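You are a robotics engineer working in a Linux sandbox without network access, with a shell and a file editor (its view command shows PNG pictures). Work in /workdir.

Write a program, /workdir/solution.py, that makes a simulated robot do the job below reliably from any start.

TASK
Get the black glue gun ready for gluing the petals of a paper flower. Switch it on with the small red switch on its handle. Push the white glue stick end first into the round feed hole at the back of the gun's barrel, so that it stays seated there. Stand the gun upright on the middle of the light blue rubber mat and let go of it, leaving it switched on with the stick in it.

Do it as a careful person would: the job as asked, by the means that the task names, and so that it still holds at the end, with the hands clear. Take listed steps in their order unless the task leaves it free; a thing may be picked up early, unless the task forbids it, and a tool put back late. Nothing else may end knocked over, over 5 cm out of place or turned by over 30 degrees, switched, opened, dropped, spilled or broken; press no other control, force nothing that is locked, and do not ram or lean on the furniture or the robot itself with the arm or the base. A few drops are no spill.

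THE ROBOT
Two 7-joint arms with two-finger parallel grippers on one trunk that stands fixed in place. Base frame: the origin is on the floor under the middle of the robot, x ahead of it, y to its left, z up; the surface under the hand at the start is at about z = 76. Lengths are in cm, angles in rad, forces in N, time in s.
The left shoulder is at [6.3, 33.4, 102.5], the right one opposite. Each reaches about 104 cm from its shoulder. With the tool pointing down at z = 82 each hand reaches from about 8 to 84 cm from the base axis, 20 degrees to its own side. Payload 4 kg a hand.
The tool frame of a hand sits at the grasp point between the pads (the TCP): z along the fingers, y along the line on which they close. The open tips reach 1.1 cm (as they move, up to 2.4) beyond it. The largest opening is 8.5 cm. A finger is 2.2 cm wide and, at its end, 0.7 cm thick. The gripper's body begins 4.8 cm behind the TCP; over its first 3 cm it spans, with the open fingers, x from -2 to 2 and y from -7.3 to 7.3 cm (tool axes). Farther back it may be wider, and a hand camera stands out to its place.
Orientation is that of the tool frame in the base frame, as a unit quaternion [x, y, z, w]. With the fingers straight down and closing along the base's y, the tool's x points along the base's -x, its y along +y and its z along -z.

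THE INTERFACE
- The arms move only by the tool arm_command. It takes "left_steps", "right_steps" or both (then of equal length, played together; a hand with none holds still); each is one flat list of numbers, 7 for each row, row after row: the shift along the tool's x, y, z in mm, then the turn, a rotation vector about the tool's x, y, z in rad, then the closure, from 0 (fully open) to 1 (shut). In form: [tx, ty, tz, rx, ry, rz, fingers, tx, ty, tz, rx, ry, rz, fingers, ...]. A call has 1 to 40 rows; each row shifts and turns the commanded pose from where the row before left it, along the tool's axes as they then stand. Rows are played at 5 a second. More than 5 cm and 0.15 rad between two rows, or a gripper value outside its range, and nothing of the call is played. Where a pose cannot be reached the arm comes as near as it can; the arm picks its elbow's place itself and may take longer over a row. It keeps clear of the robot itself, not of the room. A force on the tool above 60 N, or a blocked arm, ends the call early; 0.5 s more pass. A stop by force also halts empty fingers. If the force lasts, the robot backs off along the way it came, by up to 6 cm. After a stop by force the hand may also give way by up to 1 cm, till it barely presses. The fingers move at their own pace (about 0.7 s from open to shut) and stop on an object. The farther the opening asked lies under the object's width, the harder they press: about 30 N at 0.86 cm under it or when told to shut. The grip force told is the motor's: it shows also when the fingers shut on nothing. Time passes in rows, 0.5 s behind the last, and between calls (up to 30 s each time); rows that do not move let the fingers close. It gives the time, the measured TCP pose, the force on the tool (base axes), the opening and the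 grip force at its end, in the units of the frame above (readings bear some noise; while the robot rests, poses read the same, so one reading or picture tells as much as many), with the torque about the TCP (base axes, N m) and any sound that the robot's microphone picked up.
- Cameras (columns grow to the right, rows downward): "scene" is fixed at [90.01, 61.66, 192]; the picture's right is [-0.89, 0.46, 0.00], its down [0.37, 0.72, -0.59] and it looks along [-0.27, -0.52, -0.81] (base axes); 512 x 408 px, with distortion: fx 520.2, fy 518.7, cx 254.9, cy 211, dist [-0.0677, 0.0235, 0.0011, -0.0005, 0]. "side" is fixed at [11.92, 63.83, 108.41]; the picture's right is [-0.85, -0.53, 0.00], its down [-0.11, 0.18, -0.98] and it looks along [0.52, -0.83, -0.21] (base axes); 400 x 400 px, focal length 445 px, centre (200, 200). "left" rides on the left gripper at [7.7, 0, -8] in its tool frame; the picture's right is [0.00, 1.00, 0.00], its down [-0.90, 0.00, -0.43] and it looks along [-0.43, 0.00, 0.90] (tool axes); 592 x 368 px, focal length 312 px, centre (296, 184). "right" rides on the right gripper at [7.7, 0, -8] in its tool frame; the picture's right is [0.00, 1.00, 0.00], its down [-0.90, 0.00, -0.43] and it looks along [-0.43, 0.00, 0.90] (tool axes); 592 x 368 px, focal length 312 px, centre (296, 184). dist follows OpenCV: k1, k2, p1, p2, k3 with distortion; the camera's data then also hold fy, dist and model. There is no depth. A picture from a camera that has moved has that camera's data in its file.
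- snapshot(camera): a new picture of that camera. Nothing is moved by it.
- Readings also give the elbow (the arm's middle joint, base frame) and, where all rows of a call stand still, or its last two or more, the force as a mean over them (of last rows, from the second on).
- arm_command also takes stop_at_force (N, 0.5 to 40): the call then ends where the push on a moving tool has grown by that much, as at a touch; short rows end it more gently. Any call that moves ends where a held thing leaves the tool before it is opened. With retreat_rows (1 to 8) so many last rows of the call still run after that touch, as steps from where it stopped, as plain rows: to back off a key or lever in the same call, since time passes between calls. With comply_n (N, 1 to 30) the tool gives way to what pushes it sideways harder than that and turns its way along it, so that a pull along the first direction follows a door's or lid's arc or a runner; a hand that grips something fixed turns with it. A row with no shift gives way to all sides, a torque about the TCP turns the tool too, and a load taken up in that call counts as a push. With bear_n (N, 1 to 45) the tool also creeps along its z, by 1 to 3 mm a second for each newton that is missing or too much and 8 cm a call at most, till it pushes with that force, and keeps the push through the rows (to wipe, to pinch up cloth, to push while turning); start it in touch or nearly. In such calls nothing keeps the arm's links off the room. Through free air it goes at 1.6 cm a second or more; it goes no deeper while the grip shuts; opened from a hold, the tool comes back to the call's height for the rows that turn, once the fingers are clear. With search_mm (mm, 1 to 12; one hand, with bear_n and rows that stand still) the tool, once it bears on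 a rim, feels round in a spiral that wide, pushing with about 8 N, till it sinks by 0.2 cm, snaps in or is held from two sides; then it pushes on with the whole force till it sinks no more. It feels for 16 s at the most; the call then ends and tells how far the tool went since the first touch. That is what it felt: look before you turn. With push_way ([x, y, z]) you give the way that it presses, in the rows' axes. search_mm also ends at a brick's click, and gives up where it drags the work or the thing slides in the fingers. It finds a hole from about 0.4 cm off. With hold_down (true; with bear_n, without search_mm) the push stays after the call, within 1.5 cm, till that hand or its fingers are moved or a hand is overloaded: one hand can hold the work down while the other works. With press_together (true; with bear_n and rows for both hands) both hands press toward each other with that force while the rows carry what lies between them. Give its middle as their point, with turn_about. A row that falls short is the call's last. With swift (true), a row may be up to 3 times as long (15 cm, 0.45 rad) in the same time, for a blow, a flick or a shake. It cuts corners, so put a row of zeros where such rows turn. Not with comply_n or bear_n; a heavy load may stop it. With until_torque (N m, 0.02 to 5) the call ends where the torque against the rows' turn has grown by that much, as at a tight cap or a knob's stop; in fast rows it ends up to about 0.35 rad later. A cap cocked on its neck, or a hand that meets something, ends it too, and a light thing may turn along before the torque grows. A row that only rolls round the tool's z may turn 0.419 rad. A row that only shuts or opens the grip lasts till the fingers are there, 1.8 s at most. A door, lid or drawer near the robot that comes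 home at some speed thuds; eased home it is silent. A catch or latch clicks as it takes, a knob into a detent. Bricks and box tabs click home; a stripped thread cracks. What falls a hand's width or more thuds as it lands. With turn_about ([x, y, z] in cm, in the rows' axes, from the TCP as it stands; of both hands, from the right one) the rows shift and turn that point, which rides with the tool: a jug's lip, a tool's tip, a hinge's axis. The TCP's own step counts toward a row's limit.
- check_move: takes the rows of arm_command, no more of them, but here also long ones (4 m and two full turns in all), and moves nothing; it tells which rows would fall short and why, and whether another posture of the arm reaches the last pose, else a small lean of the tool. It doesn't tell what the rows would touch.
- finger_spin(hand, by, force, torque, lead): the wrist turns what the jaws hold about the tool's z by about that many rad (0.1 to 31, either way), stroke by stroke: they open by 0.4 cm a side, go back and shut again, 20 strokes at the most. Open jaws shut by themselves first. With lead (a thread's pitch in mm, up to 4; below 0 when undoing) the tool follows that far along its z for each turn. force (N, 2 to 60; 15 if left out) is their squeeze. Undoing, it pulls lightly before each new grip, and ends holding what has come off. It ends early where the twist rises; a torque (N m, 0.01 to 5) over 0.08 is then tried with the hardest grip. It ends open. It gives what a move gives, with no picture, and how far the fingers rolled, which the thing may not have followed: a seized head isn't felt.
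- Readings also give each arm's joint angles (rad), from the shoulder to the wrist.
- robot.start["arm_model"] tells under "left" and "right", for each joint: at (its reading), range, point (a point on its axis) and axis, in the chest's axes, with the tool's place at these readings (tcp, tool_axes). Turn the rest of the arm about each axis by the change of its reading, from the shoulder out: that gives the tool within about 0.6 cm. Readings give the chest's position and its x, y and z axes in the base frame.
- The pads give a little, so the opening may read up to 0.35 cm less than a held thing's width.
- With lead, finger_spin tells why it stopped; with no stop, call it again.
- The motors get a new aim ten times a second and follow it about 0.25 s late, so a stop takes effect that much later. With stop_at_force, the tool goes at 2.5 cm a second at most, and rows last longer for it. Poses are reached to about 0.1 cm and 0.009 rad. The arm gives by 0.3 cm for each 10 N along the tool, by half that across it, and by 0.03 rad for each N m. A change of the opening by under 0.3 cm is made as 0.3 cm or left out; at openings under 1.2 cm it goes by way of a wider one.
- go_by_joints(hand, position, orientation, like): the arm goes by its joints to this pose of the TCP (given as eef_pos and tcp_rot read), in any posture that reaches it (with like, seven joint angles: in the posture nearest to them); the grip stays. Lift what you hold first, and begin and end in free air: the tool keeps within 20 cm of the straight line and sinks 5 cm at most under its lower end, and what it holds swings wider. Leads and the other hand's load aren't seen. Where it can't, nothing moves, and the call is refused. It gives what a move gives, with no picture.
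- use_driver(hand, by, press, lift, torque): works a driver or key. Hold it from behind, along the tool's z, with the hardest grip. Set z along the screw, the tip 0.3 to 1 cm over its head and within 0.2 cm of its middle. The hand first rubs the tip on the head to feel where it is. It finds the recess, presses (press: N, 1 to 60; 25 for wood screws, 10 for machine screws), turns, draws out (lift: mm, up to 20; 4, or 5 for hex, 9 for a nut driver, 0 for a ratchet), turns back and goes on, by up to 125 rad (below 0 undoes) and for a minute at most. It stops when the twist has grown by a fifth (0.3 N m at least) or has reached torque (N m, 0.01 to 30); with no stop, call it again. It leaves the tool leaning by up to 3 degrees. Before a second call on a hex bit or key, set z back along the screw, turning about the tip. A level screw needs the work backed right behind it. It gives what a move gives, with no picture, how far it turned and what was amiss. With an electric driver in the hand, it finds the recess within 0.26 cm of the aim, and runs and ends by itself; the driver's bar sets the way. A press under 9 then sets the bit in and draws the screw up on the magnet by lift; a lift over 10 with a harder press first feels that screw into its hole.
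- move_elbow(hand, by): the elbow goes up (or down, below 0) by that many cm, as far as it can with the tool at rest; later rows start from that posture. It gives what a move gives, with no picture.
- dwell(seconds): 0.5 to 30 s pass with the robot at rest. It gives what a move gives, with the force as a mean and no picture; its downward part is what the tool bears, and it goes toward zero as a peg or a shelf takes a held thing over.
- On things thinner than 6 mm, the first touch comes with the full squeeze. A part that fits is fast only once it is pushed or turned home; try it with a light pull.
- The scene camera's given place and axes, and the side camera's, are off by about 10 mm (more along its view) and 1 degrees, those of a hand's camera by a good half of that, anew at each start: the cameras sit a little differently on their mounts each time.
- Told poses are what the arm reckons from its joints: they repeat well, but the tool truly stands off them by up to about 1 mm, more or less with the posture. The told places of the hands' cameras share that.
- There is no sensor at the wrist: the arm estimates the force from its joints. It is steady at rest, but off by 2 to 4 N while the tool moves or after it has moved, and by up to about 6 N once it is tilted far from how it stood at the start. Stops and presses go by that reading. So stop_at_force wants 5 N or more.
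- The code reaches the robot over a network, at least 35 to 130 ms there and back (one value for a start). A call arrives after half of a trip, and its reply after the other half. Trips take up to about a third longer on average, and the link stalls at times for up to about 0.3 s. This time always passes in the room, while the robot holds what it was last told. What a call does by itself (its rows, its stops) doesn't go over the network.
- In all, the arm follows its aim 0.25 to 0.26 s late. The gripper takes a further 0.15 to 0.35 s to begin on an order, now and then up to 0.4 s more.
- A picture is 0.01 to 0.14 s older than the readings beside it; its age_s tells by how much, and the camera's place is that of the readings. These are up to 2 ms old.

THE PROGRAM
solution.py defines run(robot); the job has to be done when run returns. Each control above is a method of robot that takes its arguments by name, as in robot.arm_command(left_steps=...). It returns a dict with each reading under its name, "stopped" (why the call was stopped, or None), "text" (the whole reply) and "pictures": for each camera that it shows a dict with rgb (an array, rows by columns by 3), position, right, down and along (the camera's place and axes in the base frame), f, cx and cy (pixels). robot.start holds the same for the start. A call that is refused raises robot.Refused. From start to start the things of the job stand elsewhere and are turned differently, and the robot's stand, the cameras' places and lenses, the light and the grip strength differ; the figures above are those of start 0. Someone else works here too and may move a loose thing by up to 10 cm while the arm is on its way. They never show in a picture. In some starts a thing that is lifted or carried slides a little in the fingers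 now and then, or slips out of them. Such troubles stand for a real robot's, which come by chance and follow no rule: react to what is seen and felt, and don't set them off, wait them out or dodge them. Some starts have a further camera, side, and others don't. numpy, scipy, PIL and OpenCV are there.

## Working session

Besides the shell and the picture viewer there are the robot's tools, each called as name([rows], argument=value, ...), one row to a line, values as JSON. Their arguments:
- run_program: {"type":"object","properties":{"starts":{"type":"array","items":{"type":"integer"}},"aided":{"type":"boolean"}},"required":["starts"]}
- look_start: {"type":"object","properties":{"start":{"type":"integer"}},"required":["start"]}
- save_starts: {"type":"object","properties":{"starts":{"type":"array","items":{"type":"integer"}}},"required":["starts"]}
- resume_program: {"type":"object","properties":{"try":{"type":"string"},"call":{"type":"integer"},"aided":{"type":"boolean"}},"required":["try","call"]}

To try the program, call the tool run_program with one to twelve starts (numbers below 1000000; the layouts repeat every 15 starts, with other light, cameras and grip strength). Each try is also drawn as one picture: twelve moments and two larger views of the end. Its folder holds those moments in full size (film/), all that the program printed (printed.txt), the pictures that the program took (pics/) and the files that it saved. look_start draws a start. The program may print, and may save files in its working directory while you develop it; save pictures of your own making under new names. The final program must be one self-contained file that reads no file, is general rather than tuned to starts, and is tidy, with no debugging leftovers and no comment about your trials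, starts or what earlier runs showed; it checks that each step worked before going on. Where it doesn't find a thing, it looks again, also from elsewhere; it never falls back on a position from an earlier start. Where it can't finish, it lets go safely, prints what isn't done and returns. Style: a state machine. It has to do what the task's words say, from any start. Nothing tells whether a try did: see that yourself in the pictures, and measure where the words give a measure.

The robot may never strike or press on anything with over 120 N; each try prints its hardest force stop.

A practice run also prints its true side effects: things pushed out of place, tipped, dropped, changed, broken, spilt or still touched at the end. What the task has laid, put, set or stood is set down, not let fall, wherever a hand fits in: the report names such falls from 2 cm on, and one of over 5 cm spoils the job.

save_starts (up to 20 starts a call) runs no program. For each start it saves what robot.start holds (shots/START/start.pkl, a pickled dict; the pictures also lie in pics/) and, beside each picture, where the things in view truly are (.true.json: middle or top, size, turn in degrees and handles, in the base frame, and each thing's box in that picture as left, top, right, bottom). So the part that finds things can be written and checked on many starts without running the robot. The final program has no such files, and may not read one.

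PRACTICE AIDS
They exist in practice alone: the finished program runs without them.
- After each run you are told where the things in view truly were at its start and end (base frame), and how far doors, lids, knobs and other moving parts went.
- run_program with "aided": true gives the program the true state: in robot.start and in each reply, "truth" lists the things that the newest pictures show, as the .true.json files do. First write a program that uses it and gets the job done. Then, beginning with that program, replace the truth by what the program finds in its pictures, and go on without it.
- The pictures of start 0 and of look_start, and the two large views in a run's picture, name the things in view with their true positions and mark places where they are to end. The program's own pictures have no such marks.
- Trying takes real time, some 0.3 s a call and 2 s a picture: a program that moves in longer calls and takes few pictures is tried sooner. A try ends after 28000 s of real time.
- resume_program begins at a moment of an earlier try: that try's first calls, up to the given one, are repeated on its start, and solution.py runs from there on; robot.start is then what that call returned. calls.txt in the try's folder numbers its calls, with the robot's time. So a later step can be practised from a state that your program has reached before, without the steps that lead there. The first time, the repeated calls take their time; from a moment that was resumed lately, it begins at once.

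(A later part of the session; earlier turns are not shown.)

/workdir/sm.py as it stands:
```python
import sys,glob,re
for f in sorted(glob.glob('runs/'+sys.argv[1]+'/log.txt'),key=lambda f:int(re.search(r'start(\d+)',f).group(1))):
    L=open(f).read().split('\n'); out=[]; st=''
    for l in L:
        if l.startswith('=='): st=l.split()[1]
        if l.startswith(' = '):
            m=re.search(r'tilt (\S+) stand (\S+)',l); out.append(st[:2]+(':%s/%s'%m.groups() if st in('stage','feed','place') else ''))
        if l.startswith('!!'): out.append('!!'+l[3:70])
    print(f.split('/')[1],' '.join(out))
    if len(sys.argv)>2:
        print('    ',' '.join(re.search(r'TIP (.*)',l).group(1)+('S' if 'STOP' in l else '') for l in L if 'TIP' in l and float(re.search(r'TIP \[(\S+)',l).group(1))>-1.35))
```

run_program(starts=[46,47,48,51,52,55,56,59], aided=true)

```text
start 46: the program ran to its end; ended at 668 s after 348 calls; force stops 0; side effects: none; picture: runs/023_start46/film.png
truly, at the start (base frame, cm): glue gun switch middle [86.1, -13.5, 79.7], turned to -12.0 degrees (shut -12.0, open 12.0); hot glue stick middle [75.0, -3.0, 76.5], turned 0.0 degrees; glue gun's feed hole top [92.1, -16.6, 84.8], turned -103.0 degrees; glue gun middle [89.6, -16.0, 82.1], turned -103.0 degrees; silicone drip mat middle [66.7, 18.9, 76.1], turned 154.0 degrees; bamboo skewer middle [55.0, 45.0, 76.1], turned -90.0 degrees
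truly, at the end (base frame, cm): glue gun switch middle [65.8, 14.5, 79.8], turned to 12.0 degrees (shut -12.0, open 12.0); hot glue stick middle [66.7, 17.5, 88.1], turned -147.0 degrees; glue gun's feed hole top [66.2, 21.3, 84.8], turned 10.0 degrees; glue gun middle [66.6, 18.8, 82.1], turned 10.0 degrees; silicone drip mat middle [66.7, 18.9, 76.1], turned 154.0 degrees; bamboo skewer middle [55.0, 45.0, 76.1], turned -90.0 degrees; wire stand middle [65.4, 25.6, 76.6], turned to -0.0 degrees (shut 0.0, open 95.0); glue gun trigger middle [66.3, 20.4, 79.5], turned to -0.0 degrees (shut 0.0, open 18.0)
truly, parts that move: glue gun switch turns from -12 (shut) to 12 (open) degrees: -12 at the start, -12 to 12 on the way, 12 at the end; glue gun trigger turns from 0 (shut) to 18 (open) degrees: -0 at the start, -0 to -0 on the way, -0 at the end; pliers handle turns from 0 (shut) to 24 (open) degrees: 12 at the start, 12 to 12 on the way, 12 at the end; wire stand turns from 0 (shut) to 95 (open) degrees: 0.8 at the start, 0 to 0.8 on the way, -0 at the end
FAULTS ['drop_stick', 'drop_stick2', 'gun3', 'last_stick']
pick: the stick has slid in the fingers
hold: the gun is no longer where it was
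feed: the stick has slid in the fingers
The glue gun is on, loaded and standing on its mat.

start 47: the program ran to its end; ended at 444 s after 224 calls; force stops 0; side effects: none; picture: runs/023_start47/film.png
truly, at the start (base frame, cm): hot glue stick middle [75.0, 2.0, 76.5], turned 0.0 degrees; glue gun's feed hole top [80.1, -9.8, 84.8], turned -80.0 degrees; glue gun middle [77.5, -10.2, 82.1], turned -80.0 degrees; silicone drip mat middle [71.5, 15.1, 76.1], turned 100.0 degrees
truly, at the end (base frame, cm): glue gun switch middle [74.6, 11.7, 79.8], turned to 12.0 degrees (shut -12.0, open 12.0); hot glue stick middle [73.2, 14.7, 88.1], turned 81.0 degrees; glue gun's feed hole top [69.9, 16.7, 84.9], turned 59.0 degrees; glue gun middle [72.0, 15.3, 82.2], turned 59.0 degrees; silicone drip mat middle [71.5, 15.1, 76.1], turned 100.0 degrees; bamboo skewer middle [55.0, 50.0, 76.1], turned -90.0 degrees
truly, parts that move: glue gun switch turns from -12 (shut) to 12 (open) degrees: -12 at the start, -12 to 12 on the way, 12 at the end; glue gun trigger turns from 0 (shut) to 18 (open) degrees: -0 at the start, -0 to -0 on the way, -0 at the end; wire stand turns from 0 (shut) to 95 (open) degrees: 0.8 at the start, 0.1 to 14.4 on the way, 14.4 at the end; pliers handle turns from 0 (shut) to 24 (open) degrees: 12 at the start, 12 to 12 on the way, 12 at the end
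FAULTS ['drop_stage', 'drop_stick2', 'gun3', 'last_stick']
stage: the gun has slid in the fingers
hold: the gun is no longer where it was
The glue gun is on, loaded and standing on its mat.

start 48: the program ran to its end; ended at 469 s after 243 calls; force stops 1, the hardest at 60 N; side effects: none; picture: runs/023_start48/film.png
truly, at the start (base frame, cm): hot glue stick middle [70.0, 2.0, 76.5], turned 0.0 degrees; glue gun's feed hole top [89.0, -7.9, 84.8], turned -98.0 degrees; glue gun middle [86.4, -7.5, 82.1], turned -98.0 degrees; silicone drip mat middle [71.7, 17.6, 76.1], turned 107.0 degrees
truly, at the end (base frame, cm): glue gun switch middle [74.7, 13.9, 79.7], turned to 12.0 degrees (shut -12.0, open 12.0); hot glue stick middle [72.7, 16.7, 88.0], turned 178.0 degrees; glue gun's feed hole top [69.4, 18.5, 84.6], turned 62.0 degrees; glue gun middle [71.8, 17.3, 82.0], turned 62.0 degrees; silicone drip mat middle [71.7, 17.6, 76.1], turned 107.0 degrees; bamboo skewer middle [50.0, 50.0, 76.1], turned -90.0 degrees; crepe petal middle [66.7, 48.2, 76.1], its own corners [[64.1, 47.0, 76.2], [68.1, 46.1, 76.2], [68.7, 49.7, 76.2], [64.6, 50.2, 76.1]], 100% lying open
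truly, parts that move: glue gun switch turns from -12 (shut) to 12 (open) degrees: -12 at the start, -12 to 12 on the way, 12 at the end; glue gun trigger turns from 0 (shut) to 18 (open) degrees: -0 at the start, -0 to -0 on the way, -0 at the end; pliers handle turns from 0 (shut) to 24 (open) degrees: 12 at the start, 4 to 12 on the way, 4 at the end; wire stand turns from 0 (shut) to 95 (open) degrees: 0.8 at the start, 0.3 to 49.2 on the way, 49.2 at the end
FAULTS ['drop_stage', 'drop_stick', 'gun3', 'last_mat']
pick: the stick has slid in the fingers
hold: the gun is no longer where it was
inspect: the left arm stopped: stopped in row 4 (right hand): the force on the tool passed its limit at 60 N (the readings are from after the stop); the commanded pose is now the measured one
The glue gun is on, loaded and standing on its mat.

start 51: the program ran to its end; ended at 468 s after 240 calls; force stops 0; side effects: none; picture: runs/023_start51/film.png
truly, at the start (base frame, cm): glue gun switch middle [96.0, -16.4, 79.7], turned to -12.0 degrees (shut -12.0, open 12.0); hot glue stick middle [75.0, -8.0, 76.5], turned 0.0 degrees; glue gun's feed hole top [90.0, -13.2, 84.8], turned 76.0 degrees; glue gun middle [92.5, -13.8, 82.1], turned 76.0 degrees; silicone drip mat middle [70.7, 8.8, 76.1], turned -91.0 degrees; bamboo skewer middle [55.0, 40.0, 76.1], turned -90.0 degrees
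truly, at the end (base frame, cm): glue gun switch middle [72.9, 4.7, 79.8], turned to 12.0 degrees (shut -12.0, open 12.0); hot glue stick middle [72.0, 7.8, 88.2], turned 110.0 degrees; glue gun's feed hole top [69.1, 10.3, 85.0], turned 48.0 degrees; glue gun middle [71.0, 8.6, 82.2], turned 48.0 degrees; silicone drip mat middle [70.7, 8.8, 76.1], turned -91.0 degrees; bamboo skewer middle [55.0, 40.0, 76.1], turned -90.0 degrees
truly, parts that move: glue gun switch turns from -12 (shut) to 12 (open) degrees: -12 at the start, -12 to 12 on the way, 12 at the end; wire stand turns from 0 (shut) to 95 (open) degrees: 0.3 at the start, 0.2 to 10.6 on the way, 10.2 at the end; glue gun trigger turns from 0 (shut) to 18 (open) degrees: -0 at the start, -0 to -0 on the way, -0 at the end; pliers handle turns from 0 (shut) to 24 (open) degrees: 12 at the start, 12 to 12 on the way, 12 at the end
FAULTS ['drop_stage', 'drop_stick', 'gun1', 'last_mat']
stage: the gun is no longer where it was
stage: the gun has slid in the fingers
pick: the stick has slid in the fingers
The glue gun is on, loaded and standing on its mat.

start 52: the program ran to its end; ended at 594 s after 294 calls; force stops 0; side effects: none; picture: runs/023_start52/film.png
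truly, at the start (base frame, cm): glue gun switch middle [80.8, -10.1, 79.7], turned to -12.0 degrees (shut -12.0, open 12.0); hot glue stick middle [75.0, -3.0, 76.5], turned 0.0 degrees; glue gun's feed hole top [84.2, -4.3, 84.8], turned -17.0 degrees; glue gun middle [83.5, -6.7, 82.1], turned -17.0 degrees; silicone drip mat middle [71.0, 21.2, 76.1], turned -111.0 degrees; bamboo skewer middle [55.0, 45.0, 76.1], turned -90.0 degrees; crepe petal middle [71.7, 43.2, 76.1], its own corners [[69.1, 42.1, 76.2], [73.1, 41.1, 76.2], [73.7, 44.7, 76.2], [69.6, 45.2, 76.1]], 100% lying open
truly, at the end (base frame, cm): glue gun switch middle [71.8, 16.7, 79.8], turned to 12.0 degrees (shut -12.0, open 12.0); hot glue stick middle [72.5, 20.2, 88.1], turned -149.0 degrees; glue gun's feed hole top [70.3, 23.5, 84.9], turned 28.0 degrees; glue gun middle [71.4, 21.1, 82.2], turned 28.0 degrees; silicone drip mat middle [71.0, 21.2, 76.1], turned -111.0 degrees; bamboo skewer middle [55.0, 45.0, 76.1], turned -90.0 degrees
truly, parts that move: glue gun switch turns from -12 (shut) to 12 (open) degrees: -12 at the start, -12 to 12 on the way, 12 at the end; wire stand turns from 0 (shut) to 95 (open) degrees: 0.7 at the start, -0 to 0.8 on the way, 0.7 at the end; glue gun trigger turns from 0 (shut) to 18 (open) degrees: -0 at the start, -0 to -0 on the way, -0 at the end; pliers handle turns from 0 (shut) to 24 (open) degrees: 12 at the start, 12 to 12 on the way, 12 at the end
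FAULTS ['drop_stick2']
feed: the stick has slid in the fingers
feed: the stick has slid in the fingers
The glue gun is on, loaded and standing on its mat.

start 55: the program ran to its end; ended at 840 s after 491 calls; force stops 0; side effects: glue stick was not pressed home; picture: runs/023_start55/film.png
truly, at the start (base frame, cm): glue gun switch middle [78.0, -22.6, 79.7], turned to -12.0 degrees (shut -12.0, open 12.0); hot glue stick middle [70.0, -8.0, 76.5], turned 0.0 degrees; glue gun's feed hole top [84.7, -22.6, 84.8], turned -77.0 degrees; glue gun middle [82.2, -23.2, 82.1], turned -77.0 degrees; silicone drip mat middle [71.9, 12.0, 76.1], turned -146.0 degrees
truly, at the end (base frame, cm): glue gun switch middle [52.6, -4.1, 79.7], turned to 12.0 degrees (shut -12.0, open 12.0); hot glue stick middle [38.3, -7.9, 76.5], turned 179.0 degrees; glue gun's feed hole top [54.4, 2.5, 84.8], turned -2.0 degrees; glue gun middle [54.3, -0.1, 82.1], turned -2.0 degrees; silicone drip mat middle [71.9, 12.0, 76.1], turned -146.0 degrees; bamboo skewer middle [50.0, 40.0, 76.1], turned -90.0 degrees; crepe petal middle [66.7, 38.2, 76.1], its own corners [[64.1, 37.1, 76.2], [68.1, 36.1, 76.2], [68.7, 39.7, 76.2], [64.6, 40.2, 76.1]], 100% lying open; crepe petal middle [65.4, 51.2, 76.1], its own corners [[64.1, 48.7, 76.2], [67.7, 50.4, 76.2], [66.0, 53.6, 76.2], [62.6, 51.5, 76.2]], 100% lying open; crepe petal middle [67.8, 44.2, 76.2], its own corners [[65.8, 42.2, 76.2], [69.8, 42.8, 76.1], [69.1, 46.2, 76.1], [65.2, 45.3, 76.2]], 100% lying open; glue gun cord middle [69.0, -41.7, 76.8]
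truly, parts that move: glue gun switch turns from -12 (shut) to 12 (open) degrees: -12 at the start, -12 to 12 on the way, 12 at the end; glue gun trigger turns from 0 (shut) to 18 (open) degrees: -0 at the start, -0 to -0 on the way, -0 at the end; wire stand turns from 0 (shut) to 95 (open) degrees: 0.8 at the start, 0.3 to 1.4 on the way, 1.2 at the end; pliers handle turns from 0 (shut) to 24 (open) degrees: 12 at the start, 12 to 12 on the way, 12 at the end
FAULTS ['drop_stick2', 'gun3', 'last_mat']
stage: the gun has slid in the fingers
hold: the gun is no longer where it was
feed: the stick did not go home
inspect: it found no way there; nothing moved
pick: the right arm cannot reach
pick: the right arm cannot reach
pick: the right arm cannot reach
pick: the right arm cannot reach
pick: the right arm cannot reach
pick: the right arm cannot reach
Not done: seating the stick, standing the gun on the mat

start 56: the program ran to its end; ended at 592 s after 284 calls; force stops 0; side effects: none; picture: runs/023_start56/film.png
truly, at the start (base frame, cm): glue gun switch middle [86.5, -0.6, 79.7], turned to -12.0 degrees (shut -12.0, open 12.0); hot glue stick middle [70.0, 2.0, 76.5], turned 0.0 degrees; glue gun's feed hole top [93.1, -1.9, 84.8], turned -88.0 degrees; glue gun middle [90.5, -2.0, 82.1], turned -88.0 degrees; silicone drip mat middle [73.0, 23.1, 76.1], turned -114.0 degrees
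truly, at the end (base frame, cm): glue gun switch middle [73.0, 18.5, 79.7], turned to 12.0 degrees (shut -12.0, open 12.0); hot glue stick middle [73.0, 21.8, 88.0], turned 176.0 degrees; glue gun's feed hole top [71.7, 25.4, 84.7], turned 24.0 degrees; glue gun middle [72.8, 23.0, 82.0], turned 24.0 degrees; silicone drip mat middle [73.0, 23.1, 76.1], turned -114.0 degrees; bamboo skewer middle [50.0, 50.0, 76.1], turned -90.0 degrees; crepe petal middle [66.7, 48.2, 76.1], its own corners [[64.1, 47.0, 76.2], [68.1, 46.1, 76.2], [68.7, 49.7, 76.2], [64.6, 50.2, 76.1]], 100% lying open
truly, parts that move: glue gun switch turns from -12 (shut) to 12 (open) degrees: -12 at the start, -12 to 12 on the way, 12 at the end; glue gun trigger turns from 0 (shut) to 18 (open) degrees: -0 at the start, -0 to -0 on the way, -0 at the end; pliers handle turns from 0 (shut) to 24 (open) degrees: 12 at the start, 12 to 12 on the way, 12 at the end; wire stand turns from 0 (shut) to 95 (open) degrees: 0.8 at the start, 0 to 45.6 on the way, 45.6 at the end
FAULTS ['drop_stage', 'drop_stick', 'gun2', 'mat', 'stick']
stage: the gun has slid in the fingers
switch: the gun is no longer where it was
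pick: the stick is no longer where it was
pick: the stick has slid in the fingers
The glue gun is on, loaded and standing on its mat.

start 59: the program ran to its end; ended at 500 s after 259 calls; force stops 0; side effects: glue stick was dropped, not set down; picture: runs/023_start59/film.png
truly, at the start (base frame, cm): glue gun switch middle [83.5, -19.8, 79.7], turned to -12.0 degrees (shut -12.0, open 12.0); hot glue stick middle [75.0, -3.0, 76.5], turned 0.0 degrees; glue gun's feed hole top [76.8, -18.7, 84.8], turned 95.0 degrees; glue gun middle [79.3, -18.5, 82.1], turned 95.0 degrees; silicone drip mat middle [68.2, 23.3, 76.1], turned -1.0 degrees; wire stand middle [72.4, -19.1, 76.6], turned to 0.7 degrees (shut 0.0, open 95.0); glue gun trigger middle [77.6, -18.7, 79.5], turned to -0.0 degrees (shut 0.0, open 18.0)
truly, at the end (base frame, cm): glue gun switch middle [69.4, 18.7, 79.8], turned to 12.0 degrees (shut -12.0, open 12.0); hot glue stick middle [68.5, 21.5, 88.2], turned -167.0 degrees; glue gun's feed hole top [66.4, 24.8, 85.0], turned 37.0 degrees; glue gun middle [68.1, 22.8, 82.2], turned 37.0 degrees; silicone drip mat middle [68.2, 23.3, 76.1], turned -1.0 degrees; bamboo skewer middle [55.0, 45.0, 76.1], turned -90.0 degrees; wire stand middle [64.1, 28.5, 76.7], turned to 1.7 degrees (shut 0.0, open 95.0); glue gun trigger middle [67.2, 24.3, 79.7], turned to -0.0 degrees (shut 0.0, open 18.0)
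truly, parts that move: glue gun switch turns from -12 (shut) to 12 (open) degrees: -12 at the start, -12 to 12 on the way, 12 at the end; wire stand turns from 0 (shut) to 95 (open) degrees: 0.7 at the start, 0.6 to 4 on the way, 1.7 at the end; glue gun trigger turns from 0 (shut) to 18 (open) degrees: -0 at the start, -0 to -0 on the way, -0 at the end; pliers handle turns from 0 (shut) to 24 (open) degrees: 12 at the start, 12 to 12 on the way, 12 at the end
FAULTS ['drop_stick2', 'gun4', 'last_stick']
feed: the stick has slid in the fingers
place: the gun is no longer where it was
The glue gun is on, loaded and standing on its mat.
```

```bash
cd /workdir && python3 sm.py '023*' | sed 's/Setback//g; s/the //g' | cut -c1-520; echo; grep -n "force on the tool passed" runs/023_start48/log.txt | cut -c1-60 | head -2; grep -B22 -A8 -m1 "force on the tool passed\|left arm stopped" runs/023_start48/log.txt | cut -c1-150 | grep -v snap
```

```text
023_start46 su se in st:1/0.7 in sw in !! FAULT last_stick !! FAULT drop_stick !! pick ('stick has slid in fingers') pi re in pi !! FAULT gun3 !! hold ('gun is no longer where it was') ho re in in pi ho !! FAULT drop_stick2 !! feed ('stick has slid in fingers') fe:1/0.5 re in pi st:1/0.2 in pi ho fe:1/0.0 in ch pl:0/-0.0 in ch re
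023_start47 su se in !! FAULT drop_stage !! stage ('gun has slid in fingers') st:1/6.0 re in st:1/13.3 in sw in !! FAULT last_stick pi !! FAULT gun3 !! hold ('gun is no longer where it was') ho re in in pi ho fe:1/13.7 in ch pl:3/14.4 in ch re
023_start48 su se in !! FAULT drop_stage st:0/35.3 in sw in pi st:1/43.1 in !! FAULT drop_stick !! pick ('stick has slid in fingers') pi re in pi !! FAULT gun3 !! hold ('gun is no longer where it was') ho re !! inspect ('left arm stopped: stopped in row 4 (right han in re in pi ho fe:1/44.2 in !! FAULT last_mat ch pl:1/49.2 in ch re
023_start51 su se in !! FAULT gun1 !! stage ('gun is no longer where it was') st:0/0.3 re in in !! FAULT drop_stage !! stage ('gun has slid in fingers') st:2/9.6 re in st:1/10.0 in sw in !! FAULT drop_stick !! pick ('stick has slid in fingers') pi re in pi ho fe:1/10.2 in !! FAULT last_mat ch pl:1/10.2 in ch re
023_start52 su se in st:1/0.7 in sw in pi ho !! FAULT drop_stick2 !! feed ('stick has slid in fingers') fe:1/0.5 re in pi ho !! feed ('stick has slid in fingers') fe:1/0.0 re in pi ho fe:1/0.0 in ch pl:3/0.7 in ch re
023_start55 su se in !! stage ('gun has slid in fingers') st:0/0.7 re in st:1/1.4 in sw in pi !! FAULT gun3 !! hold ('gun is no longer where it was') ho re in in pi ho !! FAULT drop_stick2 !! feed ('stick did not go home') fe:1/1.2 re !! inspect Refused('it found no way there; nothing moved') in re in !! pick ('right arm cannot reach') pi re in !! pick ('right arm cannot reach') pi re in !! pick ('right arm cannot reach') pi re in !! pick ('right arm cannot reach') pi re in !! pick ('right arm cannot reach') pi re 
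023_start56 su se in !! FAULT drop_stage !! stage ('gun has slid in fingers') st:1/11.7 re in st:0/21.1 in !! FAULT gun2 !! switch ('gun is no longer where it was') sw re in sw in !! FAULT stick !! pick ('stick is no longer where it was') pi re in !! FAULT drop_stick !! pick ('stick has slid in fingers') pi re in pi ho fe:0/22.9 in ch !! FAULT mat pl:0/38.1 in ch pl:1/45.6 in ch re
023_start59 su se in st:1/1.3 in sw in !! FAULT last_stick pi ho !! FAULT drop_stick2 !! feed ('stick has slid in fingers') fe:1/1.5 re in pi ho fe:1/1.8 in ch !! FAULT gun4 !! place ('gun is no longer where it was') pl:1/1.8 re in in ch pl:3/1.7 in ch re

232:   #156 313.4 l n12  [52.25 9.29 99.11] F [1.3, 0.1, -0.
233:!!  inspect Setback('the left arm stopped: stopped in ro
 = cpu 0.4 gun ('[54.05 -14.03]', 89) err [-0.03 0.05 0.00] [0.00 0.00 1.18] tilt 1 stand 43.1 on True loaded False stick [62.14 0.98 -43.09] mat [71.
!!  FAULT gun3
== hold call 142 t 282
   #143 283.8 l n1  [37.96 39.98 108.06] F [1.0, 0.0, -0.5] gap 6.53 
   #144 284.6 l n1  [37.96 39.98 108.06] F [0.9, -0.1, -0.5] gap 6.53 
   #145 297.5 l JOINTS  [53.16 -1.53 107.01] F [-0.4, 1.1, -1.5] gap 6.53 
   #146 299.4 l n7  [53.11 -1.47 89.75] F [0.3, 1.2, -1.1] gap 6.53 
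  . gun_is_at (np.False_, [('nozzle', 1.4)])
!!  hold Setback('the gun is no longer where it was')
 = cpu 0.1 gun ('[50.61 -13.89]', 78) err [-0.01 3.49 0.00] [0.00 0.00 -9.76] tilt 1 stand 43.1 on True loaded False stick [62.14 0.98 -43.09] mat [71
== recover call 147 t 299
   #148 305.3 r n36  [59.67 0.33 98.97] F [0.0, 2.3, 1.0] gap 1.09  right hand out of reach, approached as far as the arm can: r
   #149 306.1 r n40 5 [59.68 0.32 98.96] F [0.1, 2.2, 1.6] gap 1.09  right hand out of reach, approached as far as the arm can: r
   #150 306.8 r n1 5 [59.68 0.32 98.97] F [0.1, 2.2, 1.7] gap 1.09  right hand out of reach, approached as far as the arm can: r
   #151 308.2 r n1  [59.72 0.25 98.98] F [1.3, 0.7, 1.6] gap 1.92  heard: thud
   #152 309.4 r n1  [59.70 0.30 98.98] F [2.7, 0.8, 2.4] gap 4.44 
   #153 310.1 r n3  [59.70 0.30 98.99] F [2.8, 1.0, 2.4] gap 4.44  right hand out of reach, approached as far as the arm can: r
   #154 310.9 l n1  [53.12 -1.44 89.76] F [-2.4, 1.9, -2.0] gap 6.53 
   #155 312.1 l n3  [52.85 3.61 95.71] F [-15.0, -16.0, -28.5] gap 6.32 
 = cpu 0.0 gun ('[50.61 -13.89]', 78) err [-0.01 3.49 0.00] [0.00 0.00 -9.76] tilt 1 stand 43.1 on True loaded False stick [62.14 0.98 -43.09] mat [71
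== inspect call 155 t 312
   #156 313.4 l n12  [52.25 9.29 99.11] F [1.3, 0.1, -0.7] gap 6.53 STOP stops so far: 1, the hardest at 60 N stopped in row 4 (right hand): the force
!!  inspect Setback('the left arm stopped: stopped in row 4 (right hand): the force on the tool passed its limit at 60 N (the readings are from after 
 = cpu 0.0 gun ('[50.61 -13.89]', 78) err [-0.01 3.49 0.00] [0.00 0.00 -9.76] tilt 1 stand 43.1 on True loaded False stick [62.14 0.98 -43.09] mat [71
== recover call 156 t 313
 = cpu 0.0 gun ('[50.61 -13.89]', 78) err [-0.01 3.49 0.00] [0.00 0.00 -9.76] tilt 1 stand 43.1 on True loaded False stick [62.14 0.98 -43.09] mat [71
== inspect call 156 t 313
   #157 316.7 l n10  [38.06 40.07 107.91] F [0.1, 0.3, -1.7] gap 6.53  stops so far: 1, the hardest at 60 N
   #158 319.2 r n6  [44.28 -2.77 99.14] F [0.4, 2.4, 1.1] gap 8.52  stops so far: 1, the hardest at 60 N
```

```bash
cd /workdir && grep -B3 -A42 "FAULT drop_stick2" runs/023_start55/log.txt | cut -c1-160 | grep -v snap | head -50; echo ======; grep -B2 -A24 "FAULT drop_stick2" runs/023_start59/log.txt | cut -c1-160 | grep -v snap
```

```text
  . fit_outline whiteness share 1.00 shift [0.01 -0.01 0.07] turn [-0.00 -0.01 -0.02] at [54.19 -5.98 92.84]
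   #171 365.9 r n4  [54.25 -5.03 94.98] F [-1.3, -0.4, 1.1] gap 1.09  TIP [-2.11 0.03 0.03]
   #172 366.8 r n2  [54.27 -4.79 94.83] F [-0.9, -1.7, 1.1] gap 1.09  TIP [-1.84 0.02 0.09]
!!  FAULT drop_stick2
   #173 368.0 r n1  [54.28 -4.79 94.82] F [-0.9, -1.7, 1.3] gap 1.57 
   #174 369.2 r n1  [54.28 -4.79 94.82] F [-0.9, -1.7, 1.2] gap 0.0  TIP [-1.83 0.02 0.07]
   #175 370.1 r n2  [54.30 -4.46 94.42] F [-1.6, -0.8, 1.8] gap 0.0  TIP [-1.32 0.01 0.01]
   #176 371.1 r n2  [54.30 -4.24 94.25] F [-0.9, -0.8, 1.9] gap 0.0  TIP [-1.04 0.01 0.04]
   #177 376.5 r n24 5 [54.28 -2.57 92.53] F [-1.1, -0.8, 1.8] gap 0.0  TIP [1.35 0.07 -0.06]
   #178 380.9 r n19 6 [54.33 -1.18 91.30] F [-0.3, -0.6, 1.6] gap 0.0  TIP [3.21 0.04 0.00]
  . fit_outline whiteness share 0.23 shift [3.05 0.11 -0.08] turn [0.00 4.52 0.68] at [54.02 1.23 86.18]
   #180 381.9 r n1 9 [54.36 -1.19 91.23] F [-0.6, -0.8, 2.0] gap 0.0  TIP [3.26 0.01 -0.02]
  . fit_outline whiteness share 0.21 shift [-1.22 0.07 0.49] turn [-0.01 -7.02 0.83] at [54.04 -1.47 89.46]
   #182 382.9 r n1 12 [54.35 -1.19 91.21] F [-0.6, -0.8, 2.0] gap 0.0  TIP [3.27 0.03 -0.06]
  . fit_outline whiteness share 0.33 shift [2.43 0.10 -0.18] turn [0.00 5.25 0.70] at [54.02 0.71 86.45]
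   #184 385.7 r n10  [54.13 -6.20 95.93] F [-1.6, -1.2, 1.6] gap 0.0  TIP [-3.62 0.13 -0.09]
!!  feed Setback('the stick did not go home')
 = cpu 0.8 gun ('[54.14 -0.08]', 89) err [0.02 0.16 0.40] [0.00 0.00 0.79] tilt 1 stand 1.2 on True loaded False stick [69.95 -7.90 90.00] mat [71.80 12.00 124.
== recover call 184 t 386
   #185 386.9 r n1  [54.17 -6.11 95.94] F [-1.4, -0.8, 1.8] gap 3.01 
   #186 388.3 r n1  [54.17 -6.11 95.94] F [-1.5, -0.8, 1.8] gap 5.47 
   #187 389.5 r n3  [54.16 -4.83 105.87] F [-1.9, -1.2, 1.5] gap 5.47 
   #188 390.3 l n1 5 [54.51 6.36 82.02] F [0.0, 1.1, -1.4] gap 3.07 
   #189 391.4 l n1  [54.51 6.36 82.02] F [-0.6, -0.1, -1.0] gap 3.92 
   #190 392.6 l n1  [54.52 6.36 82.02] F [-0.6, -0.1, -1.0] gap 6.4 
   #191 394.7 l n3  [54.64 12.75 89.66] F [-1.0, 1.5, -1.4] gap 6.4 
 = cpu 0.0 gun ('[54.14 -0.08]', 89) err [0.02 0.16 0.40] [0.00 0.00 0.79] tilt 1 stand 1.2 on True loaded False stick [69.95 -7.90 90.00] mat [71.80 12.00 124.
== inspect call 191 t 395
   #192 397.8 l n12  [37.97 40.05 107.91] F [1.1, -0.1, 0.2] gap 6.4 
   #193 399.2 r n1  [53.41 -5.41 106.97] F [-1.5, -1.4, 0.7] gap 8.48 
   #194 411.9 r JOINTS  [46.20 7.15 107.00] F [-1.7, -1.9, 2.0] gap 8.48 
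   #195 413.4 r n5  [46.20 7.07 98.46] F [-2.0, -0.6, 2.5] gap 8.48 
   #197 415.3 r n6  [45.76 -1.31 98.69] F [-2.1, -1.2, 1.6] gap 8.48 
   #199 416.8 r n3  [45.81 -1.29 107.03] F [-3.1, 0.9, 2.3] gap 8.48 
!!  inspect Refused('it found no way there; nothing moved')
 = cpu 0.1 gun ('[54.14 -0.08]', 89) err [0.02 0.16 0.40] [0.00 0.00 0.79] tilt 1 stand 1.2 on True loaded False stick [69.95 -7.90 90.00] mat [71.80 12.00 124.
== recover call 200 t 417
 = cpu 0.0 gun ('[54.14 -0.08]', 89) err [0.02 0.16 0.40] [0.00 0.00 0.79] tilt 1 stand 1.2 on True loaded False stick [69.95 -7.90 90.00] mat [71.80 12.00 124.
== inspect call 200 t 417
   #201 418.7 r n6  [46.18 7.13 98.40] F [-1.3, 0.2, 2.2] gap 8.48 
======
== feed call 110 t 212
   #111 213.3 r n5  [58.75 -0.84 97.74] F [1.7, 1.2, -2.6] gap 1.08  TIP [-1.48 -4.50 4.81]
!!  FAULT drop_stick2
   #112 215.0 r n1  [58.73 -0.85 97.78] F [1.4, 1.3, -2.5] gap 1.56  heard: thud, thud
   #113 216.2 r n1  [58.74 -0.85 97.78] F [1.5, 1.4, -2.4] gap 0.0  TIP [-1.51 -4.49 4.83]
   #115 217.8 r n5  [49.70 -1.21 97.72] F [-0.9, 0.1, -1.5] gap 0.0  TIP [-1.48 4.56 4.76]
   #117 219.5 r n5  [54.48 -6.15 96.05] F [0.4, 1.6, -2.3] gap 0.0  TIP [-4.04 -0.05 0.04]
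  . fit_outline redness share 1.00 shift [-0.37 -0.01 0.12] turn [-0.00 -0.00 -0.01] at [54.24 0.37 87.04]
  . fit_outline whiteness share 0.45 shift [-1.18 0.07 0.26] turn [-0.01 -2.12 0.88] at [54.47 -6.66 93.95]
!!  feed Setback('the stick has slid in the fingers')
 = cpu 0.3 gun ('[54.26 -0.08]', 92) err [0.02 -0.06 0.34] [0.00 0.00 1.24] tilt 1 stand 1.5 on True loaded False stick [75.15 -2.85 90.00] mat [68.20 23.20 88.
== recover call 118 t 220
   #119 221.2 r n1  [54.48 -6.13 96.06] F [0.5, 1.6, -2.4] gap 3.0 
   #120 222.4 r n1  [54.48 -6.13 96.05] F [0.6, 1.7, -2.4] gap 5.47 
   #121 223.6 r n3  [54.33 -4.80 105.95] F [1.5, -0.3, -3.7] gap 5.47 
   #122 224.4 l n1 5 [54.05 6.24 82.17] F [0.1, -3.4, 1.5] gap 3.08 
   #123 225.6 l n1  [54.05 6.24 82.18] F [-0.1, -3.5, 2.2] gap 3.88 
   #124 226.7 l n1  [54.05 6.24 82.18] F [-0.2, -3.5, 2.1] gap 6.4 
   #125 227.9 l n3  [53.78 12.73 89.77] F [0.4, -3.6, 0.2] gap 6.4 
 = cpu 0.0 gun ('[54.26 -0.08]', 92) err [0.02 -0.06 0.34] [0.00 0.00 1.24] tilt 1 stand 1.3 on True loaded False stick [75.15 -2.85 90.00] mat [68.20 23.20 88.
== inspect call 125 t 228
   #126 233.9 l n12  [37.88 40.02 108.03] F [2.2, -1.9, 3.2] gap 6.4 
   #127 235.2 r n1  [53.55 -5.38 107.00] F [0.6, -0.7, -3.2] gap 8.47 
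   #128 247.5 r JOINTS  [46.17 7.14 107.02] F [-0.2, 0.0, -2.3] gap 8.47 
```

```bash
cd /workdir; ls; cat mk.sh mkf.sh; wc -l src/*; cat src/a_geometry.py src/c_arm.py
```

```text
b1.py
cal.pkl
cal4.pkl
crop.py
d2.py
data.py
dev.py
ed.py
ex1.py
ex2.py
ex3.py
ex4.py
ex5.py
ex6.py
ex7.py
ex8.py
ex9.py
faults.py
gi.py
gp.py
kin.py
lg.sh
lib0.py
lib1.py
m.py
mk.sh
mkexp.py
mkf.sh
mont.py
off1.py
pics
prog.py
runs
shots
sm.py
solution.py
src
start0
t1.py
t2.py
t3.py
t4.py
t_m.py
tmp1.py
tools_show.py
v
vis0.py
vis1.py
vis2.py
vis3.py
cd /workdir; cat src/a_geometry.py src/b_vision.py src/c_arm.py src/d_job.py > prog.py
if [ "$1" = final ]; then cp prog.py solution.py; else cat prog.py dev.py > solution.py; fi
python3 -c "import solution" && wc -l prog.py
cd /workdir; sh mk.sh; echo "FAULTS = dict($1)" >> solution.py; cat faults.py >> solution.py; python3 -c "import solution"
  171 src/a_geometry.py
  380 src/b_vision.py
  176 src/c_arm.py
  400 src/d_job.py
 1127 total
"""Get a glue gun ready: switch it on, push the glue stick in and stand it on its mat.

The gun is first carried to a free spot that both hands reach. There the right hand pinches
the switch and feeds the stick in while the left hand holds the barrel. Everything is found
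with the hand cameras, and the gun is inspected after each step to decide on the next one.
Lengths are in cm and forces in N.
"""
from collections import Counter, namedtuple
from enum import Enum, auto
from functools import partial
from itertools import product

import cv2
import numpy as np
from scipy.optimize import least_squares
from scipy.spatial.transform import Rotation

FORWARD, ACROSS, UP = np.eye(3)
TABLE = 76.0


class Setback(Exception):
    """A step did not go as planned."""


# ---------------------------------------------------------------- geometry

def unit(v):
    v = np.asarray(v, float)
    return v / np.linalg.norm(v, axis=-1, keepdims=True)


def rotmat(vector):
    return cv2.Rodrigues(np.asarray(vector, float))[0]


def rotvec(matrix):
    return cv2.Rodrigues(np.ascontiguousarray(matrix))[0].ravel()


def spin(axis, degrees):
    return rotmat(axis * np.radians(degrees))


def frame(z, y):
    """Axes with the given z, and a y as near the given one as can be."""
    z = unit(z)
    y = unit(y - z * (y @ z))
    return np.column_stack([np.cross(y, z), y, z])


def bearing(v):
    return np.degrees(np.arctan2(v[1], v[0]))


def wrapped(degrees, lowest=-180, period=360):
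    return (degrees - lowest) % period + lowest


class Pose:
    """A frame: its origin p and its axes, the columns of R."""

    def __init__(self, p, R=np.eye(3)):
        self.p, self.R = np.array(p, float), R

    def __matmul__(self, other):
        return Pose(self.at(other.p), self.R @ other.R)

    @property
    def heading(self):
        return bearing(self.R[:, 0])

    def inverse(self):
        return Pose(-self.p @ self.R, self.R.T)

    def at(self, points):
        return self.p + np.asarray(points, float) @ self.R.T

    def local(self, points):
        return (points - self.p) @ self.R

    def moved(self, shift):
        return Pose(self.p + shift, self.R)

    def back(self, distance):
        return self.moved(-distance * self.R[:, 2])

    def nudged(self, x):
        """This pose shifted by x[:3] and turned by x[3:], both in its own axes."""
        return self @ Pose(x[:3], rotmat(x[3:]))

    def steps_to(self, goal, length, angle):
        turn = rotvec(self.R.T @ goal.R)
        count = int(max(np.linalg.norm(goal.p - self.p) / length, np.linalg.norm(turn) / angle)) + 1
        return [Pose(self.p + (goal.p - self.p) * t, self.R @ rotmat(turn * t))
                for t in np.arange(1, count + 1) / count]


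def level(place, heading, height=TABLE):
    return Pose([place[0], place[1], height], spin(UP, heading))


def circle(centre, axis, radius, count):
    t = np.linspace(0, 2 * np.pi, count, endpoint=False)[:, None]
    return centre + radius * (np.cos(t) * ACROSS + np.sin(t) * np.cross(axis, ACROSS))


def plate(corners, sides, count):
    """Points on the two faces of a four-cornered plate whose corners are (forward, up)."""
    a, b, c, d = np.array(corners, float)
    flat = np.linspace(np.linspace(a, b, count), np.linspace(d, c, count), count).reshape(-1, 2)
    return np.concatenate([np.insert(flat, 1, side, axis=1) for side in sides])


# ---------------------------------------------------------------- the things

# The gun's frame lies on the table under its middle: x toward the nozzle, y to its left, z up.
MOUTH = Pose([0.45, 0, 10.7], spin(ACROSS, 43.5))
BORE = MOUTH.R[:, 0]
SEAT_DEPTH = 2.85
LAMP = np.array([-5.7, 1.6, 2.75])
RING = circle(0.17 * FORWARD, FORWARD, 0.76, 32)
WARM_PARTS = {
    "ring": MOUTH.at(circle(0.17 * FORWARD, FORWARD, 0.72, 24)),
    "nozzle": MOUTH.at(np.concatenate([circle(k * FORWARD, FORWARD, radius, 8) for k, radius in
                                       ((12.8, 0.68), (13.4, 0.58), (14.0, 0.48), (14.6, 0.38))])),
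    "rocker": plate([(-4.55, 2.9), (-3.2, 3.7), (-3.65, 4.5), (-5.0, 3.7)], (1.6, 1.85), 3),
    "trigger": plate([(-0.4, 1.15), (0.05, 0.8), (3.5, 4.3), (1.4, 5.25)], (-0.4, 0.4), 7),
    "window": plate([(1.9, 8.2), (2.7, 8.0), (4.9, 7.6), (4.0, 6.3)], (-0.5, 0.5), 3),
}
PART_SPREAD = {"ring": 0.05, "nozzle": 0.06, "rocker": 0.07, "trigger": 0.15, "window": 0.4}

# Balls (x, y, z, radius) that fill the gun's body and a hand.
BODY = np.concatenate([np.linspace([-6.5, 0, 2.4, 1.5], [1.6, 0, 6.6, 1.5], 10),
                       np.linspace([0.9, 0, 8.9, 1.5], [7.3, 0, 3.4, 1.5], 9),
                       np.linspace([2.0, 0, 10.2, 1.5], [7.8, 0, 4.0, 1.5], 9),
                       np.linspace([8.0, 0, 3.5, 1.45], [8.75, 0, 2.8, 1.15], 3)])
HAND = np.array([[0, 0, 0, 3.2], [0, -4.5, -5.5, 3], [0, 4.5, -5.5, 3], [8, -2.5, -10, 2.5], [8, 2.5, -10, 2.5],
                 [0, 0, -11, 5.5], [4, 0, -15, 5], [0, 0, -21, 5.5]])

# The stick's frame lies in its middle, with x toward the end that goes into the gun.
STICK_LENGTH, STICK_RADIUS = 10.0, 0.55
TIP = STICK_LENGTH / 2 * FORWARD
STICK = np.concatenate([circle(end, FORWARD, STICK_RADIUS, 32) for end in (-TIP, TIP)])
STICK_OUTSIDE = STICK - (STICK[:, :1] > 0) * (SEAT_DEPTH + 1) * FORWARD
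MAT_SIZE, MAT_THICKNESS = np.array([12.0, 10.0]), 0.2


def grasp_at(forward, up, slope, roll, short=0.5):
    """The hand astride a point of the gun, its fingers sloping down toward the nozzle."""
    return Pose([forward, 0, up], frame(spin(ACROSS, slope)[:, 0], roll * ACROSS)).back(short)


HANDLE_GRASPS = [grasp_at(-1.7, 5.15, slope, roll) for roll in (-1, 1) for slope in (60, 50, 70, 40)]
BARREL_GRASPS = [grasp_at(5.9, 5.7, slope, roll) for roll in (-1, 1) for slope in (130, 120, 140, 110)]
# One pad on the raised end of the rocker, the other on the far side of the handle.
PINCHES = [grasp_at(-5.3 + 0.87 * k, 2.98 + 0.5 * k, 60, -1, 1.2) for k in (0.15, 0.45, -0.15, 0.7)]
# The pads' corners hold the stick behind its middle, so that the camera looks along it.
STICK_GRASP = Pose([-2, 0, -0.47], frame(spin(ACROSS, 54)[:, 0], ACROSS)) @ Pose([-1.1, 0, -2.4])


def fed(depth, aside=0.0, above=0.0):
    """The stick along the gun's bore, with its tip so deep in the feed hole."""
    return MOUTH @ Pose(np.array([depth, aside, above]) - TIP)


def clearance(hand, gun):
    gaps = np.linalg.norm(hand.at(HAND[:, :3])[:, None] - gun.at(BODY[:, :3]), axis=-1)
    return (gaps - HAND[:, 3:] - BODY[:, 3]).min()


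# ---------------------------------------------------------------- the arms

OPEN = 8.5
# The camera's place on the hand, and its line of sight through the part of the picture that the fingers leave free.
SIGHT = Pose([7.7, 0, -8], frame([-0.28, 0, 0.96], ACROSS))
WRIST_BEHIND, WRIST_REACH = 31.0, 72.8
LOOK_HEIGHT, TRANSIT_HEIGHT, SWING_HEIGHT = TABLE + 19, TABLE + 23, TABLE + 31

Plan = namedtuple("Plan", "cost posture")


class Kinematics:
    """A model of one arm, to choose grasps and postures that it can follow."""

    def __init__(self, start, side):
        model = start["arm_model"][side]
        chest = Pose(start["chest position"], np.array(start["chest axes"]).T)
        self.outward = 1 if side == "left" else -1
        self.zero, self.limits = np.array(model["at"]), np.array(model["range"])
        self.points, self.axes = chest.at(model["point"]), unit(model["axis"] @ chest.R.T)
        self.tool = chest @ Pose(model["tcp"], Rotation.from_matrix(np.array(model["tool_axes"]).T).as_matrix())
        self.shoulder = self.points[1]

    def forward(self, joints):
        """The tool's pose, and a point on and the direction of each joint's axis."""
        p, R, points, axes = np.zeros(3), np.eye(3), np.empty((7, 3)), np.empty((7, 3))
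        for i in range(7):
            points[i], axes[i] = R @ self.points[i] + p, R @ self.axes[i]
            R = R @ rotmat(self.axes[i] * (joints[i] - self.zero[i]))
            p = points[i] - R @ self.points[i]
        return Pose(p, R) @ self.tool, points, axes

    def solve(self, goal, joints, rounds):
        low, high = self.limits[:, 0] + 0.1, self.limits[:, 1] - 0.1
        low[3] = 0.3
        for _ in range(rounds):
            tool, points, axes = self.forward(joints)
            error = np.r_[(goal.p - tool.p) / 30, rotvec(goal.R @ tool.R.T)]
            if np.linalg.norm(error) < 3e-3:
                return joints
            jacobian = np.vstack([np.cross(axes, tool.p - points).T / 30, axes.T])
            change = jacobian.T @ np.linalg.solve(jacobian @ jacobian.T + 0.003 * np.eye(6), error)
            joints = np.clip(joints + change * min(1, 0.4 / np.abs(change).max()), low, high)
        return None

    def strain(self, joints):
        """Grows near a joint's limit, a stretched arm, a straight wrist and a low or inward elbow."""
        room = np.minimum(joints - self.limits[:, 0], self.limits[:, 1] - joints)
        elbow = self.forward(joints)[1][3]
        return (4 * (np.maximum(0, 0.6 - room) ** 2).sum() + 4 * max(0, 0.8 - joints[3]) ** 2
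                + max(0, 0.3 - abs(joints[5])) + max(0, 120 - elbow[2]) / 30 + max(0, 20 - self.outward * elbow[1]) / 20)

    def worst_strain(self, joints, path):
        worst, pose = self.strain(joints), self.forward(joints)[0]
        for goal in path:
            for step in pose.steps_to(goal, 6, 0.25):
                after = self.solve(step, joints, 10)
                if after is None or np.abs(after - joints).max() > 0.7:
                    return np.inf
                joints, worst = after, max(worst, self.strain(after))
            pose = goal
        return worst

    def stretch(self, pose):
        return np.linalg.norm(pose.back(WRIST_BEHIND).p - self.shoulder)

    def plan(self, path, joints):
        """The easiest way to follow a path: from the present posture (None) or from a new one."""
        if any(self.stretch(pose) > WRIST_REACH for pose in path):
            return Plan(np.inf, None)
        best = Plan(self.worst_strain(joints, path), None)
        for wrist, roll in product(((0, 1.3), (2.2, -1.3), (-2.2, -1.3)), (2, 0, -2)):
            posture = self.solve(path[0], np.array([0, 0.6, -0.8, 1.4, *wrist, roll]), 40) if best.cost > 0.7 else None
            if posture is not None:
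                cost = self.worst_strain(posture, path[1:]) + 0.4 + 0.04 * np.abs(posture - joints).sum()
                best = min(best, Plan(cost, posture), key=lambda plan: plan.cost)
        return best


class Arm:
    """One arm with its gripper and its camera."""

    def __init__(self, robot, side):
        self.robot, self.side, self.reply = robot, side, robot.start
        self.model = Kinematics(robot.start, side)
        self.closure, self.lift, self.parked = 0.0, 0.0, False
        self.mount, self.gain = np.zeros(6), np.ones(3)

    @property
    def pose(self):
        return Pose(self.reply[self.side + "_eef_pos"], Rotation.from_quat(self.reply[self.side + "_tcp_rot"]).as_matrix())

    @property
    def joints(self):
        return np.array(self.reply[self.side + "_joint angles"])

    @property
    def gap(self):
        return self.reply[self.side + "_finger_gap"]

    @property
    def holding(self):
        return self.closure == 1 and self.gap > 0.5

    def play(self, rows, **options):
        """Send rows, as many at a time as a call takes; returns why the arm stopped, if it did."""
        for first in range(0, len(rows), 40):
            steps = [float(value) for row in rows[first:first + 40] for value in (*row, self.closure)]
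            self.reply = self.robot.arm_command(**{self.side + "_steps": steps}, **options)
            if self.reply["stopped"]:
                break
        return self.reply["stopped"]

    def rows_along(self, path, pace):
        rows, pose = [], self.pose
        for goal in path:
            for step in pose.steps_to(goal, pace, 0.045 + 0.022 * pace):
                rows.append([*10 * pose.local(step.p), *rotvec(pose.R.T @ step.R)])
                pose = step
        return rows

    def move(self, *path, pace=4.0):
        """Follow a path through free air, by so many cm a row."""
        self.parked = False
        stopped = self.play(self.rows_along(path, pace))
        if stopped:
            raise Setback(f"the {self.side} arm stopped: {stopped}")

    def feel(self, *path, force, pace=0.5):
        """Follow a path slowly; tells whether a touch of this force ended the move."""
        return bool(self.play(self.rows_along(path, pace), stop_at_force=force))

    def grip(self, gap):
        self.closure = 1 - gap / OPEN
        self.play([np.zeros(6)])

    def raised(self, pose, height, reach=WRIST_REACH - 2):
        """A pose lifted to at least this height, and drawn toward the shoulder if that is too far."""
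        pose = pose.moved(max(0, height - pose.p[2]) * UP)
        inward = unit((self.model.shoulder - pose.back(WRIST_BEHIND).p) * [1, 1, 0])
        return next((pose.moved(k * inward) for k in range(30) if self.model.stretch(pose.moved(k * inward)) < reach), pose)

    def plan(self, path):
        return self.model.plan([self.raised(path[0], TRANSIT_HEIGHT)] + path, self.joints)

    def travel(self, path):
        """Go over the work to a path's first pose, in a posture from which the rest can be followed."""
        plan = self.plan(path)
        if plan.cost == np.inf:
            raise Setback(f"the {self.side} arm cannot reach")
        if plan.posture is not None:
            self.move(self.raised(self.pose, SWING_HEIGHT, WRIST_REACH - 5))
            high = self.raised(path[0], SWING_HEIGHT, WRIST_REACH - 5)
            self.reply = self.robot.go_by_joints(hand=self.side, position=high.p.tolist(), like=plan.posture.tolist(),
                                                 orientation=Rotation.from_matrix(high.R).as_quat().tolist())
        self.move(self.raised(self.pose, TRANSIT_HEIGHT), self.raised(path[0], TRANSIT_HEIGHT), path[0])

    def park(self):
        if not self.parked:
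            aside = Pose([38, 40 * self.model.outward, 108], frame(-UP, self.pose.R[:, 1]))
            self.move(self.raised(self.pose, TRANSIT_HEIGHT), aside)
            self.parked = True

    def picture(self):
        return View(self.robot.snapshot(camera=self.side)["pictures"][self.side], self.gap, self.mount, self.gain)

    def look(self, aim, azimuth, elevation, distance, roll=0):
        """A picture of a point from a direction; from farther off where the arm cannot get so near."""
        toward_eye = spin(UP, azimuth) @ spin(ACROSS, -elevation) @ FORWARD
        axes = frame(-toward_eye, spin(UP, roll) @ ACROSS)
        eye = self.raised(Pose(aim + distance * toward_eye, axes) @ SIGHT.inverse(), LOOK_HEIGHT).at(SIGHT.p)
        self.closure = 0.0
        self.travel([self.raised(Pose(eye, frame(aim - eye, axes[:, 1])) @ SIGHT.inverse(), LOOK_HEIGHT)])
        return self.picture()
```

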